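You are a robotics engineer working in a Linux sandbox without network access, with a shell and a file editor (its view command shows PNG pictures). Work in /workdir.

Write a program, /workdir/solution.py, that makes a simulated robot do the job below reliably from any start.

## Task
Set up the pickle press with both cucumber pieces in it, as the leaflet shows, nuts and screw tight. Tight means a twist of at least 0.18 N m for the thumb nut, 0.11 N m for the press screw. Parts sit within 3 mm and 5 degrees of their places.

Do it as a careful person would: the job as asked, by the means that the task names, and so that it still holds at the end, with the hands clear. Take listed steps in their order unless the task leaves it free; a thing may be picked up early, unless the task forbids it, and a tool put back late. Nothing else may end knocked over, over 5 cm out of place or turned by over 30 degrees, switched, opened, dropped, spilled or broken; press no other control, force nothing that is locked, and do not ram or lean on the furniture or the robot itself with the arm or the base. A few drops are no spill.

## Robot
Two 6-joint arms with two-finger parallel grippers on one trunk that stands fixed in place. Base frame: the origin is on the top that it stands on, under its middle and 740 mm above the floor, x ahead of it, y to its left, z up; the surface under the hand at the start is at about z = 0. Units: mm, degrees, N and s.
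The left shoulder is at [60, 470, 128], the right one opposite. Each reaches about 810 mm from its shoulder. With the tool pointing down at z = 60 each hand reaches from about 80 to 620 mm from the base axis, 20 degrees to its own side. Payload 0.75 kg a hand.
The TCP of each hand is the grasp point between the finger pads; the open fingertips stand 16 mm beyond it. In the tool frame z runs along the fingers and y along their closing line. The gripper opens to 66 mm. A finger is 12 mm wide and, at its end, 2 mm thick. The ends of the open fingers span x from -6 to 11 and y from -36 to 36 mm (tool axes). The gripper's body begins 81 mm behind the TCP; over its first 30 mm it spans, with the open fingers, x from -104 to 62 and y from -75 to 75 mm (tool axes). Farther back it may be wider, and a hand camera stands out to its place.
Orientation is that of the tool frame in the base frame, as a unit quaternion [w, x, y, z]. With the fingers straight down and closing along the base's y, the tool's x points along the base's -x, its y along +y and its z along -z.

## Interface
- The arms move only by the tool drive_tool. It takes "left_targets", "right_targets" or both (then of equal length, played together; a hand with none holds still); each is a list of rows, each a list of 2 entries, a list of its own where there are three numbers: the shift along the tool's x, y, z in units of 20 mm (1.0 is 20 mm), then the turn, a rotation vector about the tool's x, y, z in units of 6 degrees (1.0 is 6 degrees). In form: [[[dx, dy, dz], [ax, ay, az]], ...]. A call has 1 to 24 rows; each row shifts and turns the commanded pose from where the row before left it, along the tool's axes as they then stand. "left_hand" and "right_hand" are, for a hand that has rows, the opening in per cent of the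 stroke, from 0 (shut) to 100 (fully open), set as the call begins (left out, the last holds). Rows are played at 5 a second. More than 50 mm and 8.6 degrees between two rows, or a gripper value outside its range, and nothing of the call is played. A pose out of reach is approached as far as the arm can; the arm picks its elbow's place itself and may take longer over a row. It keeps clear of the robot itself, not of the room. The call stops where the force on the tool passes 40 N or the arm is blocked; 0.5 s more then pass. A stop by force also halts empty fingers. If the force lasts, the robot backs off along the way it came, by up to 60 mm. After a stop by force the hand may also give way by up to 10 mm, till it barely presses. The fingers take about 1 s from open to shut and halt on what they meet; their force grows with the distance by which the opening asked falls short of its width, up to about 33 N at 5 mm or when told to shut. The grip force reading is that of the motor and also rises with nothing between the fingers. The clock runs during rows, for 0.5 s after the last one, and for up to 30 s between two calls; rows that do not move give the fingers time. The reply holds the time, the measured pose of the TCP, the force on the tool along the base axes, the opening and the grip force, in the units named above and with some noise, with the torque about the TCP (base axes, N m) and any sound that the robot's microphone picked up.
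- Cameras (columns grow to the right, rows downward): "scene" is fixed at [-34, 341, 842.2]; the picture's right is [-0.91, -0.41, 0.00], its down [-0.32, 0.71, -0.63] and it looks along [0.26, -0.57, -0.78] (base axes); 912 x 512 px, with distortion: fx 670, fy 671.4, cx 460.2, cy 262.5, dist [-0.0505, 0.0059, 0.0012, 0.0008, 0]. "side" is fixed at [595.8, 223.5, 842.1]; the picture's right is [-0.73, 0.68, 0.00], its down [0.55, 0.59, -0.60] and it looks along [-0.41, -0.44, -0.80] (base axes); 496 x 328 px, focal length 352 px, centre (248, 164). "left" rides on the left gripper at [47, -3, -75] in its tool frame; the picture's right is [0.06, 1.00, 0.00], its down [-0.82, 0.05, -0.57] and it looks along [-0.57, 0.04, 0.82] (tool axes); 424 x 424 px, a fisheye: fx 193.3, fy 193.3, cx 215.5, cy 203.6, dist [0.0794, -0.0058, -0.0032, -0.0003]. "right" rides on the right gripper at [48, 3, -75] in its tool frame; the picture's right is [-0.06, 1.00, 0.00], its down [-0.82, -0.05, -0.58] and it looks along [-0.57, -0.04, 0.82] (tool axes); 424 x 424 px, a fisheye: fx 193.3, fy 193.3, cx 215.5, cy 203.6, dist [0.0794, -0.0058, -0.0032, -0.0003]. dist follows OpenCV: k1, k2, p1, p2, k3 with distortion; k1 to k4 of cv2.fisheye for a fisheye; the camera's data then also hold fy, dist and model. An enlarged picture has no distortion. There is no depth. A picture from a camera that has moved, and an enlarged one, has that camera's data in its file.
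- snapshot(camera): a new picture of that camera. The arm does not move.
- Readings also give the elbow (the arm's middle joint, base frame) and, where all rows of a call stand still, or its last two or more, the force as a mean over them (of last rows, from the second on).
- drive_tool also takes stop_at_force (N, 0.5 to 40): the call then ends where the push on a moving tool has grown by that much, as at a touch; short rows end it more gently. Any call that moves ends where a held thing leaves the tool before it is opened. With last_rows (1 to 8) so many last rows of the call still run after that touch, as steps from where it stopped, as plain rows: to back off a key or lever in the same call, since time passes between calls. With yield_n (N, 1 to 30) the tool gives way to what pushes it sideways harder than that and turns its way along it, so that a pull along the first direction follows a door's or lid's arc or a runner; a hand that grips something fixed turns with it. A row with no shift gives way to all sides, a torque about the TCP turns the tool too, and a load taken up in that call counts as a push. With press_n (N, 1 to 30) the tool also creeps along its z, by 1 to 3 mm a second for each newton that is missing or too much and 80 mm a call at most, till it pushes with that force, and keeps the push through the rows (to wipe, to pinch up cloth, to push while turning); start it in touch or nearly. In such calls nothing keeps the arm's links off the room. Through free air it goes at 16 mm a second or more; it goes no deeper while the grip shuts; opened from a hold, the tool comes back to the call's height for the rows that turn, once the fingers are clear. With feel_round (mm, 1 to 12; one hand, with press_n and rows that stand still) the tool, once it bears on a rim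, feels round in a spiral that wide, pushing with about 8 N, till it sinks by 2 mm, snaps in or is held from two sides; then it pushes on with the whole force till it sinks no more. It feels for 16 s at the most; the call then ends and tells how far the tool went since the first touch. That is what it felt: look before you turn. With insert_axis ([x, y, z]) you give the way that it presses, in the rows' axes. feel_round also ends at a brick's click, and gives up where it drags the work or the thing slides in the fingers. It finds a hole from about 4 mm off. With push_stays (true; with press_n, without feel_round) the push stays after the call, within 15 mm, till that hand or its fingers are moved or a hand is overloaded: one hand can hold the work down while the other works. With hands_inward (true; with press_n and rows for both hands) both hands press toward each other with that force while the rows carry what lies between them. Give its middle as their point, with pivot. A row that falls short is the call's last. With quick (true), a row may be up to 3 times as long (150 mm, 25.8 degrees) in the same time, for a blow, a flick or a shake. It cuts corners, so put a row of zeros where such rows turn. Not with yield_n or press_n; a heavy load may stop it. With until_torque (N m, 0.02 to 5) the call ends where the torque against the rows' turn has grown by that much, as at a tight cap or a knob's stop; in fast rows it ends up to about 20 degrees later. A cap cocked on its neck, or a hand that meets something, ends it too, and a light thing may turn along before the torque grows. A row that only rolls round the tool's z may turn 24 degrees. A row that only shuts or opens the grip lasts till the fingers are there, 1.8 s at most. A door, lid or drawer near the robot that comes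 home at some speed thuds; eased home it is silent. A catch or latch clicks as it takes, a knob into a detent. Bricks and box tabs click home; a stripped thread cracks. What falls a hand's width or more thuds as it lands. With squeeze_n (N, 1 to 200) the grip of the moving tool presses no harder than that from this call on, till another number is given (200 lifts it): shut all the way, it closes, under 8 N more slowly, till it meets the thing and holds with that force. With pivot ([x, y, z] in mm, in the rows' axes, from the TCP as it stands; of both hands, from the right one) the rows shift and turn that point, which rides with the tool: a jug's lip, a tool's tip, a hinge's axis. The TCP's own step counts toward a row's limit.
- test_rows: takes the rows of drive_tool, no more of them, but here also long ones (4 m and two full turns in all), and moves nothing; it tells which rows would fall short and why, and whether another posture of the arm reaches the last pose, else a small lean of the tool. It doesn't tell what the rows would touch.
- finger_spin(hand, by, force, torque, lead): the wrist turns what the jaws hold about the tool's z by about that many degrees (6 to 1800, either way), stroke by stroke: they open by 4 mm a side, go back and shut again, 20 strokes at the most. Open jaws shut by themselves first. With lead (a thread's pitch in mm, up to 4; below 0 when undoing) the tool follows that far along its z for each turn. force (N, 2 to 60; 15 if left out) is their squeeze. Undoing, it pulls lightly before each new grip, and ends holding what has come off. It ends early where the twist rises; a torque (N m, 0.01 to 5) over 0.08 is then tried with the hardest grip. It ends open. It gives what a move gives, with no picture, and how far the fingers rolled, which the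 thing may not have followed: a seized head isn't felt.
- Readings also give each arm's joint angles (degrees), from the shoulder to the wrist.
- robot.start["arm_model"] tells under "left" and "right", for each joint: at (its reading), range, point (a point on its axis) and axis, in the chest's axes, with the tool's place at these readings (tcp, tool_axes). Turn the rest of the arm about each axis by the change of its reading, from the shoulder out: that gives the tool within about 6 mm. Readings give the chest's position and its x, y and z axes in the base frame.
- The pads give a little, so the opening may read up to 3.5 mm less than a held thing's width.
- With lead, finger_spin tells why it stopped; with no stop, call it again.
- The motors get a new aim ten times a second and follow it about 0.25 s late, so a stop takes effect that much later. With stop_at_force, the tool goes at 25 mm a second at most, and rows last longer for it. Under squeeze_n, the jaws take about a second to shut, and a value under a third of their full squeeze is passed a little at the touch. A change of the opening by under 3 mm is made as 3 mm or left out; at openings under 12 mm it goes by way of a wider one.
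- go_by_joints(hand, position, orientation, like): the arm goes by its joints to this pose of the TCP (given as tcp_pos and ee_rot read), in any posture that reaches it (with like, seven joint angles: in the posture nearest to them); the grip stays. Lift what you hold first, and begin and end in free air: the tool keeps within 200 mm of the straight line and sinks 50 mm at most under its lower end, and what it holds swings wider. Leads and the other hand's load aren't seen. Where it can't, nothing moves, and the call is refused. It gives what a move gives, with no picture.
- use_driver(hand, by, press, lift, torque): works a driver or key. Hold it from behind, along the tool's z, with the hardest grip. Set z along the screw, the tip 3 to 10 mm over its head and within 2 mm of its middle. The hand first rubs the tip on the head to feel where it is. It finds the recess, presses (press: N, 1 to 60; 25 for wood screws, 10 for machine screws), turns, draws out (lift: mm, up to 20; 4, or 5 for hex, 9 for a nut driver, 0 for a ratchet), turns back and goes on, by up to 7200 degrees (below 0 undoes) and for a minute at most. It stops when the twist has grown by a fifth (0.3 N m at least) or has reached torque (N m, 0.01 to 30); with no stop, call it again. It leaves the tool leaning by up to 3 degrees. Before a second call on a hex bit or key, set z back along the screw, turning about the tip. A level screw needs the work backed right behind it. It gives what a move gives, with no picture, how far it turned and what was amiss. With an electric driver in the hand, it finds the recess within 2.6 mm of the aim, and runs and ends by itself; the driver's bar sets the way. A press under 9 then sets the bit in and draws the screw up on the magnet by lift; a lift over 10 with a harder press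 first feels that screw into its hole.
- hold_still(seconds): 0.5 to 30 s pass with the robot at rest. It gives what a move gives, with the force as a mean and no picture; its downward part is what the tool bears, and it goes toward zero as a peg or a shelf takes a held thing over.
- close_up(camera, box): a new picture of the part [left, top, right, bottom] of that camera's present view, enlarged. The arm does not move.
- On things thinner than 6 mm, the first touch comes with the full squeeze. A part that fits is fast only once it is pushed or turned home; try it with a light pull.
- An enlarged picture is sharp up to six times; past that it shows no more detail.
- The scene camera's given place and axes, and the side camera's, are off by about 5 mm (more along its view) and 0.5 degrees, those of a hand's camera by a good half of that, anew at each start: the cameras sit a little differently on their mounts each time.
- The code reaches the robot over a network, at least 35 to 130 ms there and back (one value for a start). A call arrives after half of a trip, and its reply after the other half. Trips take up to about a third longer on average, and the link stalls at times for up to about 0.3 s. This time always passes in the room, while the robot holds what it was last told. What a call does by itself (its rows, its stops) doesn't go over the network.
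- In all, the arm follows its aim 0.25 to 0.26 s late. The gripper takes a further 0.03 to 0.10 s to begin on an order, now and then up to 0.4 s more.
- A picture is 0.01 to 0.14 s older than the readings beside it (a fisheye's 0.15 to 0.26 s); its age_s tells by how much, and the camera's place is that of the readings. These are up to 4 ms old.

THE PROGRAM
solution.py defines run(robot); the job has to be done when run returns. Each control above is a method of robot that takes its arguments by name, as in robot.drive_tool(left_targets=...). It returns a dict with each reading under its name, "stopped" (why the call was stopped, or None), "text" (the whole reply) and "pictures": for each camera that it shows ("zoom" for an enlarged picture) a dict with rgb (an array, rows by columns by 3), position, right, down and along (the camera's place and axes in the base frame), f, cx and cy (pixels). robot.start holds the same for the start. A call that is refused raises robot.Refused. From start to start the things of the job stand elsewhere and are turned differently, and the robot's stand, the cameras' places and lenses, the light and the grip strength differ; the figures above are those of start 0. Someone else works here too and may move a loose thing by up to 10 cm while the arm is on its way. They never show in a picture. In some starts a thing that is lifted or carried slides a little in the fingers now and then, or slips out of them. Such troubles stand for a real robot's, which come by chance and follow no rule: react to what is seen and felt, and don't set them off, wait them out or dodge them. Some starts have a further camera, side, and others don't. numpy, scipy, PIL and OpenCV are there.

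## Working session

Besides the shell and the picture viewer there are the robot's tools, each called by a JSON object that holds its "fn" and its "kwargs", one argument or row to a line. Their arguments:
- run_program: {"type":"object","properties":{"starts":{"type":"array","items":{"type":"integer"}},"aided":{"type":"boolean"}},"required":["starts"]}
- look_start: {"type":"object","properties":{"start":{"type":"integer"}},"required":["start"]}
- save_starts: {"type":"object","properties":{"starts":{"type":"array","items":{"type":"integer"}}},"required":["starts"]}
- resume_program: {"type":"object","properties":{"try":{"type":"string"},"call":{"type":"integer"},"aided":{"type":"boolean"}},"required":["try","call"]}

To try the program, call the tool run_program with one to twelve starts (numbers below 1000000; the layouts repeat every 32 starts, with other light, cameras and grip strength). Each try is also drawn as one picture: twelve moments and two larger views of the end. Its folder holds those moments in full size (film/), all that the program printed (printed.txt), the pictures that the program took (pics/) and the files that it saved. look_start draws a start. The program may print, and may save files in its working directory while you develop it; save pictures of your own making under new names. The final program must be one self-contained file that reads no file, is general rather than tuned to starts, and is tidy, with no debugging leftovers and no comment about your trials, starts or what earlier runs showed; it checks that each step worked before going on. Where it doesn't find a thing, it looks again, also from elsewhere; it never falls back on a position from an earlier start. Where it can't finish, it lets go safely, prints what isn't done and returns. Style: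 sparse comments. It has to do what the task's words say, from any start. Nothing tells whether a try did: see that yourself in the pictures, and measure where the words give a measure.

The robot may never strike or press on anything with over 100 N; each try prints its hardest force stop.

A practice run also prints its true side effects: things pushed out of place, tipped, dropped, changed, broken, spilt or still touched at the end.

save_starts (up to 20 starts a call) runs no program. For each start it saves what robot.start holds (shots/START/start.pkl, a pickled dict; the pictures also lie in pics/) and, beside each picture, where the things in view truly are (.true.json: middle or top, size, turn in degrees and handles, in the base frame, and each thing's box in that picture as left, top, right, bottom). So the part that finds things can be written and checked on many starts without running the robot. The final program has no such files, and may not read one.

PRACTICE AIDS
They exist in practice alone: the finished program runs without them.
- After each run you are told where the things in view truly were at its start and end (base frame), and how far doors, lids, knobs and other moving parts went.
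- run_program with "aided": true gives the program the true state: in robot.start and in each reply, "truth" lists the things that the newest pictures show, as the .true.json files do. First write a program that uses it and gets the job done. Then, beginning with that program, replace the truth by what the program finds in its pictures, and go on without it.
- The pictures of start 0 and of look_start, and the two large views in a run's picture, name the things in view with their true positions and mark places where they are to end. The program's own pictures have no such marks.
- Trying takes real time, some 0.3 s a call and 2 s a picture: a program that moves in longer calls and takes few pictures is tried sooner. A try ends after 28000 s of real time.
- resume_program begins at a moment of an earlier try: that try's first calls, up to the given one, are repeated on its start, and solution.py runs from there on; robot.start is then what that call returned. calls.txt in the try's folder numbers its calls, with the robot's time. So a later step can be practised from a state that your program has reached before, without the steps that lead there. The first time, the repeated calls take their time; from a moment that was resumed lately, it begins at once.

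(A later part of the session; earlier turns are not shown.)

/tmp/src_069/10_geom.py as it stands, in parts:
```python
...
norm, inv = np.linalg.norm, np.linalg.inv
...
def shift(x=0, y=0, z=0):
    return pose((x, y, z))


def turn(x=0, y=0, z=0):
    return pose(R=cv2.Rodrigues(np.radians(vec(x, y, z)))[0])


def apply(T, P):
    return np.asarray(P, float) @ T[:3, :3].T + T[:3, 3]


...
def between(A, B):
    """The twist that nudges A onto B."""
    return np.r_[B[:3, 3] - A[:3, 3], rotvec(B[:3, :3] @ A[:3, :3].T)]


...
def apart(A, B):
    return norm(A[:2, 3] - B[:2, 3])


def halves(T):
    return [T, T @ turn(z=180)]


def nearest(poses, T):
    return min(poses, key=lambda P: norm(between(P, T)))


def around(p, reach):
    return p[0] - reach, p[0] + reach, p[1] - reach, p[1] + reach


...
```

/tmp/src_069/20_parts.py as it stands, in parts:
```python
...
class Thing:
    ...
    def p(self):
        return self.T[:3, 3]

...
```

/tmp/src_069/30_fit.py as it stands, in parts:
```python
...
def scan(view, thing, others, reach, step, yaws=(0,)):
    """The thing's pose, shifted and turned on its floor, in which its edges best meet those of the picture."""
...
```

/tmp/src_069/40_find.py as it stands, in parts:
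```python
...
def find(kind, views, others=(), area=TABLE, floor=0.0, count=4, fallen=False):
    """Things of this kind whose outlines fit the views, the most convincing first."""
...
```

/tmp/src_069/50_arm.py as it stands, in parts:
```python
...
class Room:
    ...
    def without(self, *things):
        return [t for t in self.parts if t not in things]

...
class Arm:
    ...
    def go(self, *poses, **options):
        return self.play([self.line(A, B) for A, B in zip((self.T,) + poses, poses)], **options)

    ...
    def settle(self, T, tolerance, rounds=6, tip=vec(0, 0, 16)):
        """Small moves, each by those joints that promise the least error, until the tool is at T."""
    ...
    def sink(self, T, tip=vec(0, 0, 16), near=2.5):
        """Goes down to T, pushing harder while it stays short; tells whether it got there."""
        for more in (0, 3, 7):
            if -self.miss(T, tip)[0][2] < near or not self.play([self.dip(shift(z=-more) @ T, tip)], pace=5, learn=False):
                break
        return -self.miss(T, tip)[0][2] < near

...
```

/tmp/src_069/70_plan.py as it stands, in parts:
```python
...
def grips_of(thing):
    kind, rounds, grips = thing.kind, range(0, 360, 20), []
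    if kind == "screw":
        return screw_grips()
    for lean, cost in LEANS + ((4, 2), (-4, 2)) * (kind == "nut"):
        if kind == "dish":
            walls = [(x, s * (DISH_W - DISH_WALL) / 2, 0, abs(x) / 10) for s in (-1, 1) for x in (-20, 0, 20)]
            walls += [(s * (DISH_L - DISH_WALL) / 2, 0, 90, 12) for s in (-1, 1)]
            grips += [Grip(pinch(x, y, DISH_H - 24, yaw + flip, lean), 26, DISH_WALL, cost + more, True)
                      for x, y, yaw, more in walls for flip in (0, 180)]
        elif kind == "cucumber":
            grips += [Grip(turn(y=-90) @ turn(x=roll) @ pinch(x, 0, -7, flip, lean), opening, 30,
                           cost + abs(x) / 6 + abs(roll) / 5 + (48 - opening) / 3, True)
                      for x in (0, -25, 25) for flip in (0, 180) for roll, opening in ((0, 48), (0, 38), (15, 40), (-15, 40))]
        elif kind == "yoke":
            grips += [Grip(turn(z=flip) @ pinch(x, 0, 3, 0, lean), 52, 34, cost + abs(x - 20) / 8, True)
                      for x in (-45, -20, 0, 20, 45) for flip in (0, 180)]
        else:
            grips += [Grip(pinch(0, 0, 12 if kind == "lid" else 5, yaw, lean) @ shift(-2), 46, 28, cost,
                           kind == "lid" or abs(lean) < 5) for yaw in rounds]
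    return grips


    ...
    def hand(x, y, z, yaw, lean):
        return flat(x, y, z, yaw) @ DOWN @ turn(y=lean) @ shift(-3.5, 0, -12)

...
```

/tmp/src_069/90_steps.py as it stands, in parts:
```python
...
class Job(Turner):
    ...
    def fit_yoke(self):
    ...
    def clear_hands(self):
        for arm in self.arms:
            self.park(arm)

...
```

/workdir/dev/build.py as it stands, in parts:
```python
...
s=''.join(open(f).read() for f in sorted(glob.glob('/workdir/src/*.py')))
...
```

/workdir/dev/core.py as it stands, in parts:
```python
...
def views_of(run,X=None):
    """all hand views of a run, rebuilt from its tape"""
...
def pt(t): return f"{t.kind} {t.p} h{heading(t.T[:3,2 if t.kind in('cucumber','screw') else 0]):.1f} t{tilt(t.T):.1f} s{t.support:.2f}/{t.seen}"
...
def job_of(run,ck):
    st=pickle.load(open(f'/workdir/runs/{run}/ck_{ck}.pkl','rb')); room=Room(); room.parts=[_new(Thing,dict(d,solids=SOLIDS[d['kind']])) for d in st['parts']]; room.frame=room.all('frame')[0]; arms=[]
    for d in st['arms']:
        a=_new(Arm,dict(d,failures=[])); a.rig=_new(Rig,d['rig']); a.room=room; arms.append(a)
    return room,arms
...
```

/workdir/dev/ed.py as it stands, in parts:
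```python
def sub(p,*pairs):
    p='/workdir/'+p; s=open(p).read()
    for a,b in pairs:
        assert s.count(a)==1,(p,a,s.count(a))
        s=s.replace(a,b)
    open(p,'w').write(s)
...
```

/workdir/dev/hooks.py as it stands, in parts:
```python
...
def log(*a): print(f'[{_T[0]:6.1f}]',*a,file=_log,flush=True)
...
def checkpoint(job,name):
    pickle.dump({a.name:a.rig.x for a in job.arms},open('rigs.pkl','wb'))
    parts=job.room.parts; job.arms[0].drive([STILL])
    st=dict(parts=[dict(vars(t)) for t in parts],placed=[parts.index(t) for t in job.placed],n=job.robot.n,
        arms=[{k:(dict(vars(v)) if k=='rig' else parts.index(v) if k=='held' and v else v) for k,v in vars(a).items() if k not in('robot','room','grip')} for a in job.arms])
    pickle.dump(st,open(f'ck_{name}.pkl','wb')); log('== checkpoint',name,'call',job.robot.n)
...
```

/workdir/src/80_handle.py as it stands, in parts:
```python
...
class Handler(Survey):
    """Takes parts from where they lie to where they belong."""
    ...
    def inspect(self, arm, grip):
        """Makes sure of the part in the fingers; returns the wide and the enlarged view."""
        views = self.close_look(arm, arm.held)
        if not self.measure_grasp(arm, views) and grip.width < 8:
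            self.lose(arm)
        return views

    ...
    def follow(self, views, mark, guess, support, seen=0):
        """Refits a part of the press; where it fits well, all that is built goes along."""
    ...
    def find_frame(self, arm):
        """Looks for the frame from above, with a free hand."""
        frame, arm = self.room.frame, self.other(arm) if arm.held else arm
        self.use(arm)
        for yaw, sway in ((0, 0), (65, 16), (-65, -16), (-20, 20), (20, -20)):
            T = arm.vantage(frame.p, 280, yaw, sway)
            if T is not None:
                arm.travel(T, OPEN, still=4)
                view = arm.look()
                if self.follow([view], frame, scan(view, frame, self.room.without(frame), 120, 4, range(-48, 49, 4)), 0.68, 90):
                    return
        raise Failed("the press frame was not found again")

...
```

```bash
cd /workdir && PYTHONPATH=dev python3 - <<'E'
from ed import sub
sub('src/70_plan.py',('0, abs(x) / 10) for s in','0, abs(x) / 3) for s in'))
E
grep -n "def halves" -A4 src/*.py; grep -n "def around" -A3 src/*.py; cat > /tmp/t3.py <<'E'
import sys; sys.path.insert(0,'/workdir/dev')
from core import *
for run,ck,lo in (('069_start66','survey',62),('069_start67','lay_lid',190),('069_start70','lay_lid',190),('069_start74','lay_lid',187)):
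    arms,V=views_of(run); room,_=job_of(run,ck); frame=room.frame; T0=frame.T
    H=Handler.__new__(Handler); H.room=room; H.placed=[t for t in room.parts if t is not frame and apart(t.T,frame.T)<30]
    keep={id(t):t.T for t in room.parts}
    for v in [v for v in V if v.n>=lo and not v.zoom][:5]:
        for t in room.parts: t.T=keep[id(t)]
        t0=time.time(); fs=find('frame',[v],(),around(frame.p,330),count=2)
        gs=[min(halves(t.T),key=lambda T:norm(between(frame.T,T)[3:])) for t in fs]
        ok=any(H.follow([v],frame,g,0.68,90) for g in gs)
        print(run,v.n,[pt(t) for t in fs],ok,pt(frame),round(time.time()-t0,1))
E
python3 /tmp/t3.py | cut -c1-250
```

```text
src/10_geom.py:93:def halves(T):
src/10_geom.py-94-    return [T, T @ turn(z=180)]
src/10_geom.py-95-
src/10_geom.py-96-
src/10_geom.py-97-def nearest(poses, T):
src/10_geom.py:101:def around(p, reach):
src/10_geom.py-102-    return p[0] - reach, p[0] + reach, p[1] - reach, p[1] + reach
src/10_geom.py-103-
src/10_geom.py-104-
069_start66 63 ['frame [ 338.3  -208.28    0.05] h91.9 t0.0 s0.58/83'] False frame [346.79 -68.41   0.27] h90.2 t0.2 s0.57/81 0.6
069_start66 65 [] False frame [346.79 -68.41   0.27] h90.2 t0.2 s0.57/81 0.4
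069_start66 67 ['frame [ 339.17 -220.75   -0.2 ] h91.6 t0.0 s0.88/213'] True frame [ 339.64 -221.23   -1.4 ] h91.6 t0.1 s0.92/209 0.5
069_start66 69 [] False frame [346.79 -68.41   0.27] h90.2 t0.2 s0.92/209 0.5
069_start66 71 [] False frame [346.79 -68.41   0.27] h90.2 t0.2 s0.92/209 0.5
069_start67 197 [] False frame [339.24 -71.55  -0.17] h90.2 t0.3 s0.94/202 0.4
069_start67 199 [] False frame [339.24 -71.55  -0.17] h90.2 t0.3 s0.94/202 0.4
069_start67 201 [] False frame [339.24 -71.55  -0.17] h90.2 t0.3 s0.94/202 0.4
069_start67 203 [] False frame [339.24 -71.55  -0.17] h90.2 t0.3 s0.94/202 0.4
069_start67 205 ['frame [ 320.63 -365.88   -0.05] h58.7 t0.0 s0.93/114'] True frame [ 320.45 -367.22   -1.45] h58.7 t0.1 s0.93/115 0.5
069_start70 194 [] False frame [ 345.82 -120.87    0.68] h90.3 t0.4 s0.95/205 0.4
069_start70 196 ['frame [ 246.47 -103.84    0.02] h9.7 t0.0 s0.67/104'] False frame [ 345.82 -120.87    0.68] h90.3 t0.4 s0.67/78 0.4
069_start70 199 ['frame [ 248.99 -109.61    0.02] h13.1 t0.1 s0.54/123'] False frame [ 345.82 -120.87    0.68] h90.3 t0.4 s0.54/94 0.4
069_start70 201 [] False frame [ 345.82 -120.87    0.68] h90.3 t0.4 s0.54/94 0.5
069_start70 203 [] False frame [ 345.82 -120.87    0.68] h90.3 t0.4 s0.54/94 0.5
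069_start74 188 ['frame [359.38 -68.47  -0.08] h78.7 t0.1 s0.91/221', 'frame [ 337.42 -178.21    0.  ] h78.7 t0.0 s0.44/67'] True frame [359.37 -68.47  -0.35] h78.7 t0.1 s0.90/209 0.5
069_start74 190 ['frame [359.39 -68.55  -0.11] h78.8 t0.1 s0.91/219', 'frame [ 339.75 -167.58    0.01] h78.8 t0.0 s0.55/84'] True frame [359.39 -68.56  -0.4 ] h78.8 t0.1 s0.90/205 0.6
069_start74 191 ['frame [359.06 -68.58  -0.07] h78.8 t0.1 s0.91/219', 'frame [ 339.4  -167.78    0.04] h78.8 t0.0 s0.51/79'] True frame [359.04 -68.59  -0.26] h78.8 t0.1 s0.90/206 0.6
069_start74 194 ['frame [361.49 -59.17   0.29] h78.7 t0.0 s0.64/101'] False frame [346.54 -70.81   0.05] h90.5 t0.0 s0.59/81 0.6
069_start74 205 ['frame [361.33 -59.84  -0.01] h78.7 t0.0 s0.61/83', 'frame [386.63  76.17  -0.01] h79.9 t0.0 s0.36/52'] False frame [346.54 -70.81   0.05] h90.5 t0.0 s0.53/58 0.6
```

```bash
cd /workdir && sed -n 97,99p src/10_geom.py && PYTHONPATH=dev python3 - <<'E'
from ed import sub
sub('src/80_handle.py',
('''        """Looks for the frame from above, with a free hand."""''','''        """Looks for the frame from above, with a free hand: by its edges near its last place, then by its colour."""'''),
('''                if self.follow([view], frame, scan(view, frame, self.room.without(frame), 120, 4, range(-48, 49, 4)), 0.68, 90):
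''','''                guesses = [scan(view, frame, self.room.without(frame), 120, 4, range(-48, 49, 4))]
                guesses += [nearest(halves(t.T), frame.T) for t in find("frame", [view], (), around(frame.p, 330), count=2)]
                if any(self.follow([view], frame, guess, 0.68, 90) for guess in guesses):
'''))
E
cat > dev/x.py <<'E'
import random
rnd = random.Random(int(abs(sum(robot.start['left_tcp_pos']) * 977 + robot.start['pictures']['left']['rgb'].sum())))
for name in STEPS[:4]:
    getattr(job, name)(); checkpoint(job, name)
_lower, count = Handler.lower, [0]
def lower(s, arm, goal, entry, tol, _lower=_lower, count=count, rnd=rnd):
    if arm.held.kind == 'yoke' and entry > 20 and count[0] < 4:
        count[0] += 1
        sgn, by = (-1) ** count[0], rnd.choice((-1, 1)) * rnd.uniform(0.9, 1.3) * (count[0] > 1)
        g = goal @ shift(sgn * 90) @ turn(z=by) @ shift(-sgn * 90)
        T, thing, tip = g @ arm.grasp, arm.held, apply(inv(arm.grasp), (0, 0, 0))
        over = shift(z=max(entry + 5, thing.p[2] - goal[2, 3])) @ T
        arm.go(*[over] * bool(apart(over, arm.T) > 5), shift(z=entry + 5) @ T, pace=15)
        arm.settle(shift(z=entry + 4) @ T, tol, tip=tip)
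        out = []
        for depth in (-4, 6, 9):
            ok = depth < 0 or arm.sink(shift(z=entry - depth) @ T, tip, 3)
            z0 = thing.p[2] - goal[2, 3] - entry
            s.inspect(arm, arm.grip)
            out.append(f'd{depth}: ok {int(ok)} z {z0:.1f}>{thing.p[2] - goal[2, 3] - entry:.1f} slope {np.degrees(thing.T[2, 0]):.1f} F{arm.force[2]:.0f}')
            if not ok: break
        log('PROBE', sgn, round(by, 1), ' | '.join(out))
        return 30
    return _lower(s, arm, goal, entry, tol)
Handler.lower = lower
Handler.unhook = lambda s, arm, grip: None
job.fit_yoke(); checkpoint(job, 'fit_yoke')
job.clear_hands()
E
python3 dev/build.py x
```

```text
def nearest(poses, T):
    return min(poses, key=lambda P: norm(between(P, T)))

2093 lines
```

{"fn": "run_program", "kwargs": {
  "starts": [66,67,69,71,72,73,77,78,81,93]
}}

```text
start 66: the program ran to its end; ended at 427 s after 265 calls; force stops 0; side effects: none; picture: runs/070_start66/film.png
truly, at the start (base frame, mm): enamel dish middle [359.0, 136.0, 25.0], turned -88.0 degrees; cucumber piece middle [26.0, 130.0, 15.0], turned 152.0 degrees; cucumber piece middle [293.0, 252.0, 15.0], turned -162.0 degrees; drop lid middle [425.0, -290.0, 15.0], turned -7.0 degrees; yoke bar middle [222.0, -81.0, 8.0], turned -78.0 degrees; thumb nut middle [103.0, -110.0, 8.0], turned -40.0 degrees; thumb nut middle [233.0, -362.0, 8.0], turned -5.0 degrees; press screw middle [147.0, -254.0, 21.0], turned 162.0 degrees; press frame middle [345.0, -70.0, 62.0], turned -90.0 degrees; screw stand middle [250.0, -248.0, 11.0], turned -90.0 degrees; bamboo board middle [225.0, 145.0, 5.0], turned -90.0 degrees; leaflet middle [549.0, 14.0, 133.0], turned -86.0 degrees; new cartridge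 middle [285.0, 350.0, 38.0], turned 90.0 degrees; lock knob middle [305.0, 520.0, 159.0], turned -90.0 degrees; sealing collar middle [305.0, 520.0, 116.0], turned -90.0 degrees; filter housing middle [305.0, 520.0, 87.0], turned 90.0 degrees
truly, at the end (base frame, mm): enamel dish middle [346.0, -72.0, 47.0], turned -90.0 degrees; cucumber piece middle [323.0, -71.0, 41.0], turned 89.0 degrees; cucumber piece middle [370.0, -70.0, 41.0], turned 90.0 degrees; drop lid middle [345.0, -71.0, 71.0], turned -90.0 degrees; yoke bar middle [345.0, -71.0, 100.0], turned -90.0 degrees; thumb nut middle [103.0, -110.0, 8.0], turned -40.0 degrees; thumb nut middle [233.0, -362.0, 8.0], turned -5.0 degrees; press screw middle [147.0, -254.0, 21.0], turned 162.0 degrees; lock knob middle [305.0, 520.0, 159.0], turned -90.0 degrees; sealing collar middle [305.0, 520.0, 116.0], turned -90.0 degrees; filter housing middle [305.0, 520.0, 87.0], turned 90.0 degrees; stained cartridge middle [305.0, 520.0, 70.0], turned 90.0 degrees; new cartridge middle [285.0, 350.0, 38.0], turned 90.0 degrees; screw stand middle [250.0, -248.0, 11.0], turned -90.0 degrees; leaflet middle [564.0, 550.0, 133.0], turned -90.0 degrees; bamboo board middle [225.0, 145.0, 5.0], turned -90.0 degrees

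start 67: the program ran to its end; ended at 458 s after 283 calls; force stops 0; side effects: none; picture: runs/070_start67/film.png
truly, at the start (base frame, mm): enamel dish middle [447.0, 219.0, 25.0], turned 10.0 degrees; cucumber piece middle [245.0, 263.0, 15.0], turned -2.0 degrees; cucumber piece middle [350.0, 109.0, 15.0], turned 171.0 degrees; drop lid middle [298.0, -360.0, 15.0], turned 17.0 degrees; yoke bar middle [235.0, -72.0, 8.0], turned -90.0 degrees; thumb nut middle [133.0, -34.0, 8.0], turned 127.0 degrees; thumb nut middle [103.0, -342.0, 8.0], turned 59.0 degrees; press screw middle [128.0, -222.0, 21.0], turned 118.0 degrees; press frame middle [345.0, -70.0, 62.0], turned -90.0 degrees; screw stand middle [250.0, -248.0, 11.0], turned -90.0 degrees; bamboo board middle [225.0, 145.0, 5.0], turned -90.0 degrees; leaflet middle [552.0, -112.0, 133.0], turned -90.0 degrees; new cartridge middle [285.0, 350.0, 38.0], turned 90.0 degrees; lock knob middle [305.0, 520.0, 159.0], turned -90.0 degrees
truly, at the end (base frame, mm): enamel dish middle [345.0, -70.0, 47.0], turned -90.0 degrees; cucumber piece middle [323.0, -73.0, 41.0], turned -90.0 degrees; cucumber piece middle [368.0, -68.0, 41.0], turned 90.0 degrees; drop lid middle [345.0, -70.0, 71.0], turned 90.0 degrees; yoke bar middle [346.0, -69.0, 100.0], turned -90.0 degrees; thumb nut middle [133.0, -34.0, 8.0], turned 127.0 degrees; thumb nut middle [103.0, -342.0, 8.0], turned 59.0 degrees; press screw middle [128.0, -222.0, 21.0], turned 118.0 degrees; lock knob middle [305.0, 520.0, 159.0], turned -90.0 degrees; sealing collar middle [305.0, 520.0, 116.0], turned -90.0 degrees; filter housing middle [305.0, 520.0, 87.0], turned 90.0 degrees; stained cartridge middle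 [305.0, 520.0, 70.0], turned 90.0 degrees; new cartridge middle [285.0, 350.0, 38.0], turned 90.0 degrees; screw stand middle [250.0, -248.0, 11.0], turned -90.0 degrees; leaflet middle [564.0, 550.0, 133.0], turned -90.0 degrees; bamboo board middle [225.0, 145.0, 5.0], turned -90.0 degrees

start 69: the program ran to its end; ended at 397 s after 247 calls; force stops 0; side effects: none; picture: runs/070_start69/film.png
truly, at the start (base frame, mm): enamel dish middle [409.0, 156.0, 25.0], turned 107.0 degrees; cucumber piece middle [94.0, 45.0, 15.0], turned 126.0 degrees; cucumber piece middle [284.0, 95.0, 21.0], turned -75.0 degrees; drop lid middle [411.0, -412.0, 15.0], turned -34.0 degrees; yoke bar middle [243.0, -107.0, 8.0], turned -102.0 degrees; thumb nut middle [168.0, -105.0, 8.0], turned 65.0 degrees; thumb nut middle [80.0, -204.0, 8.0], turned -10.0 degrees; press screw middle [193.0, -330.0, 21.0], turned 123.0 degrees; press frame middle [395.0, -120.0, 62.0], turned -90.0 degrees; bamboo board middle [254.0, 87.0, 5.0], turned -75.0 degrees; screw stand middle [300.0, -298.0, 11.0], turned -90.0 degrees; new cartridge middle [335.0, 300.0, 38.0], turned 90.0 degrees; leaflet middle [609.0, -51.0, 133.0], turned -92.0 degrees; lock knob middle [355.0, 470.0, 159.0], turned -90.0 degrees; sealing collar middle [355.0, 470.0, 116.0], turned -90.0 degrees; filter housing middle [355.0, 470.0, 87.0], turned 90.0 degrees
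truly, at the end (base frame, mm): enamel dish middle [393.0, -120.0, 47.0], turned 90.0 degrees; cucumber piece middle [416.0, -121.0, 41.0], turned 90.0 degrees; cucumber piece middle [369.0, -116.0, 41.0], turned 90.0 degrees; drop lid middle [394.0, -119.0, 71.0], turned 90.0 degrees; yoke bar middle [395.0, -120.0, 100.0], turned -90.0 degrees; thumb nut middle [168.0, -105.0, 8.0], turned 65.0 degrees; thumb nut middle [80.0, -204.0, 8.0], turned -10.0 degrees; press screw middle [193.0, -330.0, 21.0], turned 123.0 degrees; lock knob middle [355.0, 470.0, 159.0], turned -90.0 degrees; filter housing middle [355.0, 470.0, 87.0], turned 90.0 degrees; stained cartridge middle [355.0, 470.0, 70.0], turned 90.0 degrees; new cartridge middle [335.0, 300.0, 38.0], turned 90.0 degrees; screw stand middle [300.0, -298.0, 11.0], turned -90.0 degrees; leaflet middle [614.0, 500.0, 133.0], turned -90.0 degrees; press frame middle [394.0, -120.0, 62.0], turned -90.0 degrees; steel tray middle [335.0, 660.0, 14.0], turned -90.0 degrees

start 71: the program ran to its end; ended at 411 s after 265 calls; force stops 0; side effects: none; picture: runs/070_start71/film.png
truly, at the start (base frame, mm): enamel dish middle [374.0, 112.0, 25.0], turned 168.0 degrees; cucumber piece middle [84.0, 113.0, 15.0], turned -48.0 degrees; cucumber piece middle [393.0, 231.0, 15.0], turned 29.0 degrees; drop lid middle [365.0, -265.0, 15.0], turned 78.0 degrees; yoke bar middle [231.0, -49.0, 8.0], turned -90.0 degrees; thumb nut middle [240.0, -388.0, 8.0], turned 120.0 degrees; thumb nut middle [358.0, -384.0, 8.0], turned 117.0 degrees; press screw middle [135.0, -154.0, 21.0], turned 85.0 degrees; press frame middle [345.0, -70.0, 62.0], turned -90.0 degrees; screw stand middle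 [250.0, -248.0, 11.0], turned -90.0 degrees; bamboo board middle [225.0, 145.0, 5.0], turned -90.0 degrees; leaflet middle [560.0, -54.0, 133.0], turned -90.0 degrees; new cartridge middle [285.0, 350.0, 38.0], turned 90.0 degrees; lock knob middle [305.0, 520.0, 159.0], turned -90.0 degrees
truly, at the end (base frame, mm): enamel dish middle [345.0, -69.0, 47.0], turned 90.0 degrees; cucumber piece middle [321.0, -68.0, 41.0], turned -90.0 degrees; cucumber piece middle [368.0, -66.0, 41.0], turned -90.0 degrees; drop lid middle [346.0, -68.0, 71.0], turned 90.0 degrees; yoke bar middle [344.0, -71.0, 100.0], turned -90.0 degrees; thumb nut middle [240.0, -388.0, 8.0], turned 120.0 degrees; thumb nut middle [358.0, -384.0, 8.0], turned 117.0 degrees; press screw middle [135.0, -154.0, 21.0], turned 85.0 degrees; lock knob middle [305.0, 520.0, 159.0], turned -90.0 degrees; sealing collar middle [305.0, 520.0, 116.0], turned -90.0 degrees; filter housing middle [305.0, 520.0, 87.0], turned 90.0 degrees; new cartridge middle [285.0, 350.0, 38.0], turned 90.0 degrees; stained cartridge middle [305.0, 520.0, 70.0], turned 90.0 degrees; screw stand middle [250.0, -248.0, 11.0], turned -90.0 degrees; leaflet middle [563.0, 550.0, 133.0], turned -90.0 degrees; bamboo board middle [225.0, 145.0, 5.0], turned -90.0 degrees

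start 72: the program ran to its end; ended at 404 s after 255 calls; force stops 0; side effects: none; picture: runs/070_start72/film.png
truly, at the start (base frame, mm): enamel dish middle [368.0, 158.0, 25.0], turned -91.0 degrees; cucumber piece middle [146.0, -24.0, 15.0], turned -86.0 degrees; cucumber piece middle [120.0, 158.0, 21.0], turned 94.0 degrees; drop lid middle [428.0, -347.0, 15.0], turned -34.0 degrees; yoke bar middle [97.0, -253.0, 8.0], turned 75.0 degrees; thumb nut middle [329.0, -390.0, 8.0], turned -5.0 degrees; thumb nut middle [204.0, -138.0, 8.0], turned 122.0 degrees; press screw middle [228.0, -25.0, 21.0], turned -110.0 degrees; press frame middle [345.0, -70.0, 62.0], turned -90.0 degrees; leaflet middle [555.0, -53.0, 133.0], turned -90.0 degrees; screw stand middle [250.0, -248.0, 11.0], turned -90.0 degrees; bamboo board middle [124.0, 114.0, 5.0], turned -82.0 degrees; new cartridge middle [285.0, 350.0, 38.0], turned 90.0 degrees; lock knob middle [305.0, 520.0, 159.0], turned -90.0 degrees
truly, at the end (base frame, mm): enamel dish middle [343.0, -71.0, 47.0], turned -90.0 degrees; cucumber piece middle [352.0, -70.0, 41.0], turned -90.0 degrees; cucumber piece middle [319.0, -70.0, 41.0], turned 90.0 degrees; drop lid middle [343.0, -71.0, 71.0], turned 89.0 degrees; yoke bar middle [343.0, -71.0, 100.0], turned 89.0 degrees; thumb nut middle [329.0, -390.0, 8.0], turned -5.0 degrees; thumb nut middle [204.0, -138.0, 8.0], turned 122.0 degrees; press screw middle [228.0, -25.0, 21.0], turned -110.0 degrees; lock knob middle [305.0, 520.0, 159.0], turned -90.0 degrees; sealing collar middle [305.0, 520.0, 116.0], turned -90.0 degrees; filter housing middle [305.0, 520.0, 87.0], turned 90.0 degrees; stained cartridge middle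 [305.0, 520.0, 70.0], turned 90.0 degrees; new cartridge middle [285.0, 350.0, 38.0], turned 90.0 degrees; screw stand middle [250.0, -248.0, 11.0], turned -90.0 degrees; leaflet middle [563.0, 550.0, 133.0], turned -90.0 degrees; press frame middle [344.0, -71.0, 62.0], turned -90.0 degrees

start 73: the program ran to its end; ended at 408 s after 251 calls; force stops 0; side effects: press yoke is still touched; press cucumber1 does not stay where it was left; press cucumber0 does not stay where it was left; press dish does not stay where it was left; press lid does not stay where it was left; picture: runs/070_start73/film.png
truly, at the start (base frame, mm): enamel dish middle [368.0, 42.0, 25.0], turned 5.0 degrees; cucumber piece middle [184.0, -177.0, 15.0], turned -28.0 degrees; cucumber piece middle [175.0, 9.0, 21.0], turned -82.0 degrees; drop lid middle [396.0, -464.0, 15.0], turned -34.0 degrees; yoke bar middle [177.0, 172.0, 8.0], turned -1.0 degrees; thumb nut middle [231.0, -278.0, 8.0], turned 147.0 degrees; thumb nut middle [122.0, -315.0, 8.0], turned -8.0 degrees; press screw middle [239.0, -438.0, 21.0], turned 15.0 degrees; press frame middle [345.0, -170.0, 62.0], turned -90.0 degrees; new cartridge middle [285.0, 250.0, 38.0], turned 90.0 degrees; screw stand middle [250.0, -348.0, 11.0], turned -90.0 degrees; bamboo board middle [144.0, 4.0, 5.0], turned -82.0 degrees; leaflet middle [563.0, -172.0, 133.0], turned -89.0 degrees; lock knob middle [305.0, 420.0, 159.0], turned -90.0 degrees; sealing collar middle [305.0, 420.0, 116.0], turned -90.0 degrees; filter housing middle [305.0, 420.0, 87.0], turned 90.0 degrees
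truly, at the end (base frame, mm): enamel dish middle [343.0, -53.0, 65.0], turned 107.0 degrees; cucumber piece middle [367.0, -49.0, 59.0], turned -73.0 degrees; cucumber piece middle [323.0, -59.0, 58.0], turned -73.0 degrees; drop lid middle [346.0, -60.0, 88.0], turned 107.0 degrees; yoke bar middle [372.0, -65.0, 149.0], turned -91.0 degrees; thumb nut middle [231.0, -278.0, 8.0], turned 147.0 degrees; thumb nut middle [122.0, -315.0, 8.0], turned -8.0 degrees; press screw middle [239.0, -438.0, 21.0], turned 15.0 degrees; press frame middle [344.0, -55.0, 80.0], turned -73.0 degrees; leaflet middle [563.0, -172.0, 133.0], turned -89.0 degrees; screw stand middle [250.0, -348.0, 11.0], turned -90.0 degrees; bamboo board middle [144.0, 4.0, 5.0], turned -82.0 degrees; new cartridge middle [285.0, 250.0, 38.0], turned 90.0 degrees; lock knob middle [305.0, 420.0, 159.0], turned -90.0 degrees

start 77: the program ran to its end; ended at 432 s after 272 calls; force stops 0; side effects: none; picture: runs/070_start77/film.png
truly, at the start (base frame, mm): enamel dish middle [367.0, 150.0, 25.0], turned -87.0 degrees; cucumber piece middle [110.0, 96.0, 15.0], turned 110.0 degrees; cucumber piece middle [248.0, 257.0, 15.0], turned 126.0 degrees; drop lid middle [374.0, -315.0, 15.0], turned 179.0 degrees; yoke bar middle [153.0, -124.0, 8.0], turned 141.0 degrees; thumb nut middle [219.0, -305.0, 8.0], turned 84.0 degrees; thumb nut middle [337.0, -224.0, 8.0], turned -135.0 degrees; press screw middle [251.0, -441.0, 21.0], turned 138.0 degrees; press frame middle [345.0, -70.0, 62.0], turned -90.0 degrees; screw stand middle [250.0, -248.0, 11.0], turned -90.0 degrees; leaflet middle [554.0, -37.0, 133.0], turned -93.0 degrees; bamboo board middle [225.0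, 145.0, 5.0], turned -90.0 degrees; new cartridge middle [285.0, 350.0, 38.0], turned 90.0 degrees; lock knob middle [305.0, 520.0, 159.0], turned -90.0 degrees; sealing collar middle [305.0, 520.0, 116.0], turned -90.0 degrees; filter housing middle [305.0, 520.0, 87.0], turned 90.0 degrees
truly, at the end (base frame, mm): enamel dish middle [345.0, -70.0, 47.0], turned -91.0 degrees; cucumber piece middle [323.0, -65.0, 41.0], turned 90.0 degrees; cucumber piece middle [369.0, -64.0, 41.0], turned 89.0 degrees; drop lid middle [346.0, -69.0, 71.0], turned -90.0 degrees; yoke bar middle [345.0, -69.0, 100.0], turned 90.0 degrees; thumb nut middle [219.0, -305.0, 8.0], turned 84.0 degrees; thumb nut middle [337.0, -224.0, 8.0], turned -135.0 degrees; press screw middle [251.0, -441.0, 21.0], turned 138.0 degrees; lock knob middle [305.0, 520.0, 159.0], turned -90.0 degrees; sealing collar middle [305.0, 520.0, 116.0], turned -90.0 degrees; filter housing middle [305.0, 520.0, 87.0], turned 90.0 degrees; stained cartridge middle [305.0, 520.0, 70.0], turned 90.0 degrees; new cartridge middle [285.0, 350.0, 38.0], turned 90.0 degrees; screw stand middle [250.0, -248.0, 11.0], turned -90.0 degrees; leaflet middle [564.0, 550.0, 133.0], turned -90.0 degrees; bamboo board middle [225.0, 145.0, 5.0], turned -90.0 degrees

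start 78: the program ran to its end; ended at 382 s after 247 calls; force stops 0; side effects: none; picture: runs/070_start78/film.png
truly, at the start (base frame, mm): enamel dish middle [389.0, 214.0, 25.0], turned 67.0 degrees; cucumber piece middle [122.0, -57.0, 15.0], turned -87.0 degrees; cucumber piece middle [197.0, 142.0, 21.0], turned -101.0 degrees; drop lid middle [120.0, -284.0, 15.0], turned 98.0 degrees; yoke bar middle [382.0, -320.0, 8.0], turned 89.0 degrees; thumb nut middle [327.0, -243.0, 8.0], turned 162.0 degrees; thumb nut middle [221.0, 44.0, 8.0], turned -33.0 degrees; press screw middle [276.0, -354.0, 21.0], turned 114.0 degrees; press frame middle [345.0, -70.0, 62.0], turned -90.0 degrees; screw stand middle [250.0, -248.0, 11.0], turned -90.0 degrees; leaflet middle [564.0, -70.0, 133.0], turned -90.0 degrees; bamboo board middle [167.0, 148.0, 5.0], turned -101.0 degrees; new cartridge middle [285.0, 350.0, 38.0], turned 90.0 degrees; lock knob middle [305.0, 520.0, 159.0], turned -90.0 degrees; sealing collar middle [305.0, 520.0, 116.0], turned -90.0 degrees; filter housing middle [305.0, 520.0, 87.0], turned 90.0 degrees
truly, at the end (base frame, mm): enamel dish middle [345.0, -71.0, 47.0], turned 90.0 degrees; cucumber piece middle [368.0, -69.0, 41.0], turned -90.0 degrees; cucumber piece middle [322.0, -78.0, 41.0], turned -88.0 degrees; drop lid middle [345.0, -72.0, 71.0], turned 91.0 degrees; yoke bar middle [344.0, -70.0, 100.0], turned 90.0 degrees; thumb nut middle [327.0, -243.0, 8.0], turned 162.0 degrees; thumb nut middle [221.0, 44.0, 8.0], turned -33.0 degrees; press screw middle [276.0, -354.0, 21.0], turned 114.0 degrees; lock knob middle [305.0, 520.0, 159.0], turned -90.0 degrees; sealing collar middle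 [305.0, 520.0, 116.0], turned -90.0 degrees; filter housing middle [305.0, 520.0, 87.0], turned 90.0 degrees; new cartridge middle [285.0, 350.0, 38.0], turned 90.0 degrees; stained cartridge middle [305.0, 520.0, 70.0], turned 90.0 degrees; screw stand middle [250.0, -248.0, 11.0], turned -90.0 degrees; leaflet middle [563.0, 550.0, 133.0], turned -90.0 degrees; bamboo board middle [167.0, 148.0, 5.0], turned -101.0 degrees

start 81: the program ran to its end; ended at 439 s after 281 calls; force stops 0; side effects: none; picture: runs/070_start81/film.png
truly, at the start (base frame, mm): enamel dish middle [367.0, 168.0, 25.0], turned -104.0 degrees; cucumber piece middle [145.0, -5.0, 15.0], turned -60.0 degrees; cucumber piece middle [102.0, 187.0, 15.0], turned -115.0 degrees; drop lid middle [465.0, -397.0, 15.0], turned 146.0 degrees; yoke bar middle [50.0, -222.0, 8.0], turned -175.0 degrees; thumb nut middle [218.0, -2.0, 8.0], turned -7.0 degrees; thumb nut middle [159.0, -99.0, 8.0], turned 132.0 degrees; press screw middle [281.0, -278.0, 21.0], turned 67.0 degrees; press frame middle [345.0, -120.0, 62.0], turned -90.0 degrees; bamboo board middle [225.0, 95.0, 5.0], turned -90.0 degrees; screw stand middle [257.0, -318.0, 11.0], turned -86.0 degrees; leaflet middle [559.0, -68.0, 133.0], turned -91.0 degrees; new cartridge middle [285.0, 300.0, 38.0], turned 90.0 degrees; lock knob middle [305.0, 470.0, 159.0], turned -90.0 degrees; filter housing middle [305.0, 470.0, 87.0], turned 90.0 degrees; stained cartridge middle [305.0, 470.0, 70.0], turned 90.0 degrees
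truly, at the end (base frame, mm): enamel dish middle [344.0, -120.0, 47.0], turned -90.0 degrees; cucumber piece middle [321.0, -118.0, 41.0], turned -90.0 degrees; cucumber piece middle [368.0, -111.0, 41.0], turned -90.0 degrees; drop lid middle [344.0, -120.0, 71.0], turned 91.0 degrees; yoke bar middle [345.0, -121.0, 100.0], turned 90.0 degrees; thumb nut middle [218.0, -2.0, 8.0], turned -7.0 degrees; thumb nut middle [159.0, -99.0, 8.0], turned 132.0 degrees; press screw middle [281.0, -278.0, 21.0], turned 67.0 degrees; lock knob middle [305.0, 470.0, 159.0], turned -90.0 degrees; sealing collar middle [305.0, 470.0, 116.0], turned -90.0 degrees; filter housing middle [305.0, 470.0, 87.0], turned 90.0 degrees; stained cartridge middle [305.0, 470.0, 70.0], turned 90.0 degrees; new cartridge middle [285.0, 300.0, 38.0], turned 90.0 degrees; screw stand middle [257.0, -318.0, 11.0], turned -86.0 degrees; leaflet middle [564.0, 500.0, 133.0], turned -90.0 degrees; press frame middle [345.0, -121.0, 62.0], turned -90.0 degrees

start 93: the program ran to its end; ended at 396 s after 264 calls; force stops 0; side effects: none; picture: runs/070_start93/film.png
truly, at the start (base frame, mm): enamel dish middle [425.0, 71.0, 25.0], turned 172.0 degrees; cucumber piece middle [277.0, 60.0, 21.0], turned 87.0 degrees; cucumber piece middle [149.0, 128.0, 15.0], turned -14.0 degrees; drop lid middle [441.0, -316.0, 15.0], turned -71.0 degrees; yoke bar middle [221.0, -89.0, 8.0], turned -91.0 degrees; thumb nut middle [185.0, -306.0, 8.0], turned -162.0 degrees; thumb nut middle [245.0, -486.0, 8.0], turned -89.0 degrees; press screw middle [365.0, -453.0, 21.0], turned -79.0 degrees; bamboo board middle [276.0, 102.0, 5.0], turned -88.0 degrees; press frame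 middle [395.0, -120.0, 62.0], turned -90.0 degrees; screw stand middle [300.0, -298.0, 11.0], turned -90.0 degrees; new cartridge middle [335.0, 300.0, 38.0], turned 90.0 degrees; leaflet middle [614.0, -120.0, 133.0], turned -90.0 degrees
truly, at the end (base frame, mm): enamel dish middle [397.0, -119.0, 47.0], turned 90.0 degrees; cucumber piece middle [376.0, -124.0, 41.0], turned 90.0 degrees; cucumber piece middle [420.0, -119.0, 41.0], turned -90.0 degrees; drop lid middle [397.0, -119.0, 71.0], turned -90.0 degrees; yoke bar middle [395.0, -121.0, 100.0], turned -90.0 degrees; thumb nut middle [185.0, -306.0, 8.0], turned -162.0 degrees; thumb nut middle [245.0, -486.0, 8.0], turned -89.0 degrees; press screw middle [365.0, -453.0, 21.0], turned -79.0 degrees; lock knob middle [355.0, 470.0, 159.0], turned -90.0 degrees; sealing collar middle [355.0, 470.0, 116.0], turned -90.0 degrees; filter housing middle [355.0, 470.0, 87.0], turned 90.0 degrees; stained cartridge middle [355.0, 470.0, 70.0], turned 90.0 degrees; new cartridge middle [335.0, 300.0, 38.0], turned 90.0 degrees; screw stand middle [300.0, -298.0, 11.0], turned -90.0 degrees; leaflet middle [614.0, 500.0, 133.0], turned -90.0 degrees; press frame middle [396.0, -120.0, 62.0], turned -90.0 degrees
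```

```bash
cd /workdir; for f in runs/070_*; do echo "== $f $(grep 'PLAN yoke' $f/log.txt | tail -1 | grep -o 'lean.*goal' )"; grep PROBE $f/log.txt | cut -c16-200; done; grep -h "inspect.*dish" runs/070*/log.txt | cut -c1-90
```

```text
== runs/070_start66 lean 0 G [20.  0. 19.] goal
-1 0.0 d-4: ok 1 z 3.1>3.2 slope -0.4 F-4 | d6: ok 1 z -5.9>-5.7 slope -1.1 F0 | d9: ok 1 z -5.7>-5.7 slope -1.1 F0
1 0.9 d-4: ok 1 z 6.7>6.9 slope 0.3 F-4 | d6: ok 1 z -10.8>-9.7 slope -6.0 F-0 | d9: ok 1 z -9.7>-9.2 slope -6.4 F-0
-1 1.0 d-4: ok 1 z 4.6>4.8 slope 0.5 F2 | d6: ok 0 z 0.6>0.6 slope 0.0 F19
1 -1.3 d-4: ok 1 z 4.1>4.1 slope 0.1 F1 | d6: ok 0 z 0.5>0.4 slope 0.1 F14
== runs/070_start67 lean 0 G [20.  0. 19.] goal
-1 0.0 d-4: ok 1 z 5.8>5.8 slope 0.2 F-1 | d6: ok 1 z -6.3>-6.3 slope -0.8 F-1 | d9: ok 1 z -6.3>-6.2 slope -0.8 F-1
1 -1.0 d-4: ok 1 z 4.7>4.8 slope 0.3 F-1 | d6: ok 1 z -4.2>-3.8 slope -2.4 F2 | d9: ok 1 z -9.9>-9.4 slope -5.7 F1
-1 -1.2 d-4: ok 1 z 3.4>3.6 slope -0.1 F-3 | d6: ok 0 z 0.2>0.1 slope 0.3 F13
1 -1.2 d-4: ok 1 z 4.1>3.8 slope 0.5 F0 | d6: ok 0 z 0.8>0.8 slope 0.1 F12
== runs/070_start69 lean 0 G [20.  0. 19.] goal
-1 -0.0 d-4: ok 1 z 2.1>2.1 slope -0.5 F1 | d6: ok 1 z -5.4>-5.4 slope 2.0 F2 | d9: ok 1 z -8.8>-9.7 slope 4.4 F2
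1 -1.1 d-4: ok 1 z 2.8>2.6 slope -0.2 F-4 | d6: ok 1 z -7.6>-6.9 slope -4.6 F-0 | d9: ok 1 z -6.9>-6.6 slope -4.8 F-0
-1 0.9 d-4: ok 1 z 5.5>5.5 slope -0.1 F1 | d6: ok 0 z -0.0>-0.2 slope 0.0 F10
1 0.9 d-4: ok 1 z 3.6>3.5 slope 0.1 F-3 | d6: ok 0 z 0.2>0.3 slope -0.2 F14
== runs/070_start71 lean 0 G [20.  0. 19.] goal
-1 -0.0 d-4: ok 1 z 4.4>4.5 slope -0.3 F-2 | d6: ok 1 z -3.1>-3.3 slope -0.9 F1 | d9: ok 1 z -10.6>-10.5 slope -1.7 F-1
1 1.2 d-4: ok 1 z 3.0>3.1 slope -0.0 F-3 | d6: ok 0 z 0.6>0.6 slope -0.2 F19
-1 -0.9 d-4: ok 1 z 7.3>7.4 slope 0.1 F-1 | d6: ok 0 z 0.0>0.2 slope 0.2 F15
1 -1.1 d-4: ok 1 z 5.0>4.7 slope -0.2 F1 | d6: ok 0 z 0.4>0.2 slope 0.0 F20
== runs/070_start72 lean 0 G [20.  0. 19.] goal
-1 -0.0 d-4: ok 1 z 2.9>2.7 slope 0.3 F-3 | d6: ok 0 z -0.1>-0.1 slope 0.4 F20
1 1.2 d-4: ok 1 z 3.0>3.1 slope 0.1 F1 | d6: ok 1 z -5.2>-5.0 slope -2.7 F0 | d9: ok 1 z -6.1>-5.8 slope -3.5 F1
-1 0.9 d-4: ok 1 z 4.9>5.0 slope 0.6 F-3 | d6: ok 0 z -0.1>-0.0 slope 0.3 F12
1 1.2 d-4: ok 1 z 3.4>3.5 slope 0.2 F-3 | d6: ok 0 z -0.2>-0.1 slope 0.2 F18
== runs/070_start73 lean 28 G [-50.63   0.    20.12] goal
-1 -0.0 d-4: ok 1 z -17.5>-17.5 slope -1.9 F0 | d6: ok 1 z -17.5>-17.5 slope -1.9 F0 | d9: ok 1 z -17.5>-17.5 slope -1.9 F0
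1 1.2 d-4: ok 1 z 0.6>0.6 slope -0.3 F2 | d6: ok 1 z -4.0>-7.2 slope -4.9 F8 | d9: ok 0 z -8.8>-10.6 slope -7.4 F11
-1 -1.1 d-4: ok 1 z 3.2>-4.5 slope -9.6 F-5 | d6: ok 1 z -11.9>-10.2 slope -7.3 F2 | d9: ok 0 z -10.4>-10.6 slope -7.1 F12
== runs/070_start77 lean 0 G [20.  0. 19.] goal
-1 -0.0 d-4: ok 1 z 5.4>5.2 slope 0.3 F-1 | d6: ok 1 z -4.5>-4.5 slope -0.3 F0 | d9: ok 1 z -10.0>-10.1 slope -0.9 F2
1 0.9 d-4: ok 1 z 4.6>4.4 slope 0.5 F-3 | d6: ok 0 z -0.4>-0.6 slope 0.4 F21
-1 -1.2 d-4: ok 1 z 2.6>2.8 slope 0.0 F-1 | d6: ok 0 z -0.2>-0.4 slope 0.3 F18
1 1.1 d-4: ok 1 z 4.5>4.2 slope 0.8 F0 | d6: ok 0 z -0.5>-0.5 slope 0.4 F16
== runs/070_start78 lean 0 G [20.  0. 19.] goal
-1 0.0 d-4: ok 1 z 3.4>3.2 slope -0.1 F0 | d6: ok 1 z -4.8>-4.9 slope -1.0 F1 | d9: ok 1 z -7.7>-7.7 slope -1.4 F-2
1 -1.3 d-4: ok 1 z 3.9>3.8 slope 0.3 F1 | d6: ok 1 z -3.4>-3.1 slope -1.9 F0 | d9: ok 1 z -9.2>-8.6 slope -5.0 F4
-1 -1.0 d-4: ok 1 z 3.2>3.4 slope -0.1 F-2 | d6: ok 0 z 0.3>0.3 slope 0.4 F11
1 1.0 d-4: ok 1 z 3.6>3.7 slope 0.1 F-3 | d6: ok 1 z -5.1>-4.6 slope -2.8 F4 | d9: ok 1 z -6.1>-5.8 slope -3.6 F5
== runs/070_start81 lean 0 G [-20.   0.  19.] goal
-1 -0.0 d-4: ok 1 z 3.7>3.8 slope 0.1 F-2 | d6: ok 1 z -5.7>-5.9 slope 0.6 F1 | d9: ok 1 z -8.3>-8.5 slope 0.9 F-2
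1 0.9 d-4: ok 1 z 4.8>4.8 slope -0.1 F-0 | d6: ok 1 z -3.1>-3.8 slope -2.0 F0 | d9: ok 1 z -10.1>-10.3 slope -2.0 F0
-1 1.0 d-4: ok 1 z 3.4>3.4 slope 0.7 F1 | d6: ok 1 z -7.1>-6.8 slope 4.0 F2 | d9: ok 1 z -6.8>-6.5 slope 4.3 F2
1 1.2 d-4: ok 1 z 3.7>3.8 slope -0.2 F-0 | d6: ok 1 z -13.8>-14.5 slope -2.9 F-0 | d9: ok 1 z -14.5>-14.9 slope -3.2 F-0
== runs/070_start93 lean 0 G [20.  0. 19.] goal
-1 0.0 d-4: ok 1 z 2.7>2.9 slope -0.8 F2 | d6: ok 1 z -5.2>-5.1 slope -1.2 F1 | d9: ok 1 z -5.9>-5.9 slope -1.2 F0
1 1.2 d-4: ok 1 z 3.5>3.7 slope 0.6 F-2 | d6: ok 1 z -5.2>-5.1 slope -2.0 F0 | d9: ok 1 z -6.4>-6.1 slope -2.6 F4
-1 1.2 d-4: ok 1 z 4.9>5.3 slope -0.1 F-1 | d6: ok 0 z -0.6>-0.5 slope 0.2 F8
1 1.2 d-4: ok 1 z 3.3>3.5 slope -0.3 F-3 | d6: ok 1 z -4.0>-4.2 slope -1.8 F1 | d9: ok 1 z -6.7>-6.4 slope -3.2 F-0
[ 140.0]   inspect #61 w 2.3 off [ 0.05  0.24 -1.24  0.25  0.16  0.06] dish [346.37 -67.04
[ 142.6]   inspect #62 w 2.4 off [ 0.11  0.42 -0.6  -0.24 -0.37  0.4 ] dish [343.7  -73.01
[ 135.0]   inspect #59 w 2.5 off [ 4.44 -0.42  3.22  0.49  0.38 -0.57] dish [ 396.79 -120.
[ 132.4]   inspect #59 w 2.7 off [-0.5   0.26 -0.84 -0.41 -0.47  0.43] dish [348.49 -69.56
[ 133.0]   inspect #58 w 2.4 off [-0.49  0.1   0.52  0.45 -0.08 -0.52] dish [341.86 -71.86
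[ 136.5]   inspect #62 w 2.4 off [ 1.64 -0.53  3.27  0.41  0.3  -0.53] dish [ 348.26 -169.
[ 139.5]   inspect #62 w 2.4 off [ 0.49  0.3  -1.33  0.18  0.16 -0.49] dish [346.7  -68.91
[ 141.0]   inspect #63 w 2.4 off [-1.47  0.01  0.3   0.03 -0.8  -0.25] dish [335.67 -69.89
[ 141.4]   inspect #64 w 2.4 off [-1.21  0.11 -2.    0.35  0.33 -0.42] dish [ 346.35 -117.
[ 135.9]   inspect #60 w 2.7 off [ 1.85  0.36  0.7   0.18  0.07 -0.38] dish [ 390.36 -120.
```

```bash
cd /workdir && sed -n '/PLAN yoke/,$p' runs/070_start73/log.txt | cut -c1-190 | head -24; grep -h "PLAN yoke" runs/0[56]*/log.txt | awk '{print $0}' | grep -o "\(left\|right\) final.*goal" | sed 's/cost [0-9.]* //' | sort | uniq -c | sort -rn; grep -l "PLAN yoke.*lean 28" runs/0[3-7]*/log.txt
```

```text
[ 284.2] PLAN yoke [180.73 173.57  -0.24] left final=True cost 15.1 lean 28 G [-50.63   0.    20.12] goal [ 349.7  -169.07   91.74] tilt 0>0
[ 297.8]   refit #167 True yoke [181.21 172.74  -0.11] h-1.6 t0.0 s0.86/310
[ 302.9]   settle [ 4.28 -0.81  1.02] -> [ 3.14 -0.72  1.4  -0.02 -0.16  0.18] 3 False
[ 306.7]   settle [ 2.68 -1.19  1.39] -> [ 1.25 -0.72  1.49  0.18  0.27  0.31] 2 True
[ 308.1]   picked #175 w 33.1 off [ 2.19 -0.13 -1.09  0.18 -0.37 -0.  ]
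[ 327.3]   refit #181 True yoke [ 349.91 -167.71  145.97] h-89.8 t4.3 s0.86/253
[ 327.3]   inspect #181 w 33.1 off [ 2.21 -0.07 -1.43  0.05 -1.01  0.11] yoke [ 349.91 -167.71  145.97] h-89.8 t4.3 s0.86/253
[ 327.3]   refit #181 True frame [ 350.47 -169.55    0.21] h90.0 t0.0 s0.99/80
[ 336.1]   settle [ 0.36 -2.48  1.02] -> [ 1.52 -1.79 21.55 -1.76 -0.57 -0.24] 6 False
[ 336.1]   refit #190 True yoke [ 349.04 -167.87  106.76] h-89.8 t1.9 s0.80/232
[ 336.1]   inspect #190 w 33.1 off [ 2.33 -0.09 -1.47  0.05 -1.09  0.17] yoke [ 349.04 -167.87  106.76] h-89.8 t1.9 s0.80/232
[ 336.1]   sink True [ 1.52 -1.79 11.55] F [ 5.  -9.1  0.1]
[ 336.1]   refit #192 True yoke [ 349.03 -167.89  106.76] h-89.8 t1.9 s0.81/235
[ 336.1]   inspect #192 w 33.1 off [ 2.35 -0.09 -1.46  0.04 -1.09  0.15] yoke [ 349.03 -167.89  106.76] h-89.8 t1.9 s0.81/235
[ 336.1]   sink True [ 1.52 -1.79  8.55] F [ 5.  -9.1  0.1]
[ 336.1]   refit #194 True yoke [ 349.04 -167.88  106.74] h-89.8 t1.9 s0.82/236
[ 336.1]   inspect #194 w 33.1 off [ 2.33 -0.09 -1.45  0.05 -1.09  0.17] yoke [ 349.04 -167.88  106.74] h-89.8 t1.9 s0.82/236
[ 336.1] PROBE -1 -0.0 d-4: ok 1 z -17.5>-17.5 slope -1.9 F0 | d6: ok 1 z -17.5>-17.5 slope -1.9 F0 | d9: ok 1 z -17.5>-17.5 slope -1.9 F0
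[ 342.7]   refit #198 True yoke [ 347.55 -168.51  143.47] h-89.6 t4.3 s0.85/249
[ 342.7]   inspect #198 w 33.1 off [ 1.98 -0.07 -1.15 -0.   -1.58  0.03] yoke [ 347.55 -168.51  143.47] h-89.6 t4.3 s0.85/249
[ 342.7]   refit #198 True frame [ 348.45 -164.11    0.12] h90.7 t0.1 s1.00/79
[ 352.5]   settle [3.6  0.89 2.95] -> [ 1.84  1.11  3.39 -0.38 -0.35  0.25] 6 False
[ 352.5]   refit #207 True yoke [ 344.77 -165.34  124.72] h-88.3 t0.5 s0.84/247
[ 352.5]   inspect #207 w 33.1 off [ 2.   -0.04 -1.12 -0.01 -1.51  0.03] yoke [ 344.77 -165.34  124.72] h-88.3 t0.5 s0.84/247
    108 right final=True lean 0 G [20.  0. 19.] goal
      5 left final=True lean 28 G [-50.63   0.    20.12] goal
      3 right final=True lean 0 G [-45.   0.  19.] goal
      3 right final=True lean 0 G [-20.   0.  19.] goal
      1 right final=True lean 9 G [45.  0. 19.] goal
      1 right final=True lean 9 G [20.  0. 19.] goal
runs/034_start73/log.txt
runs/051_start137/log.txt
runs/060_start169/log.txt
runs/064_start169/log.txt
runs/065_start169/log.txt
runs/069_start73/log.txt
runs/070_start73/log.txt
```

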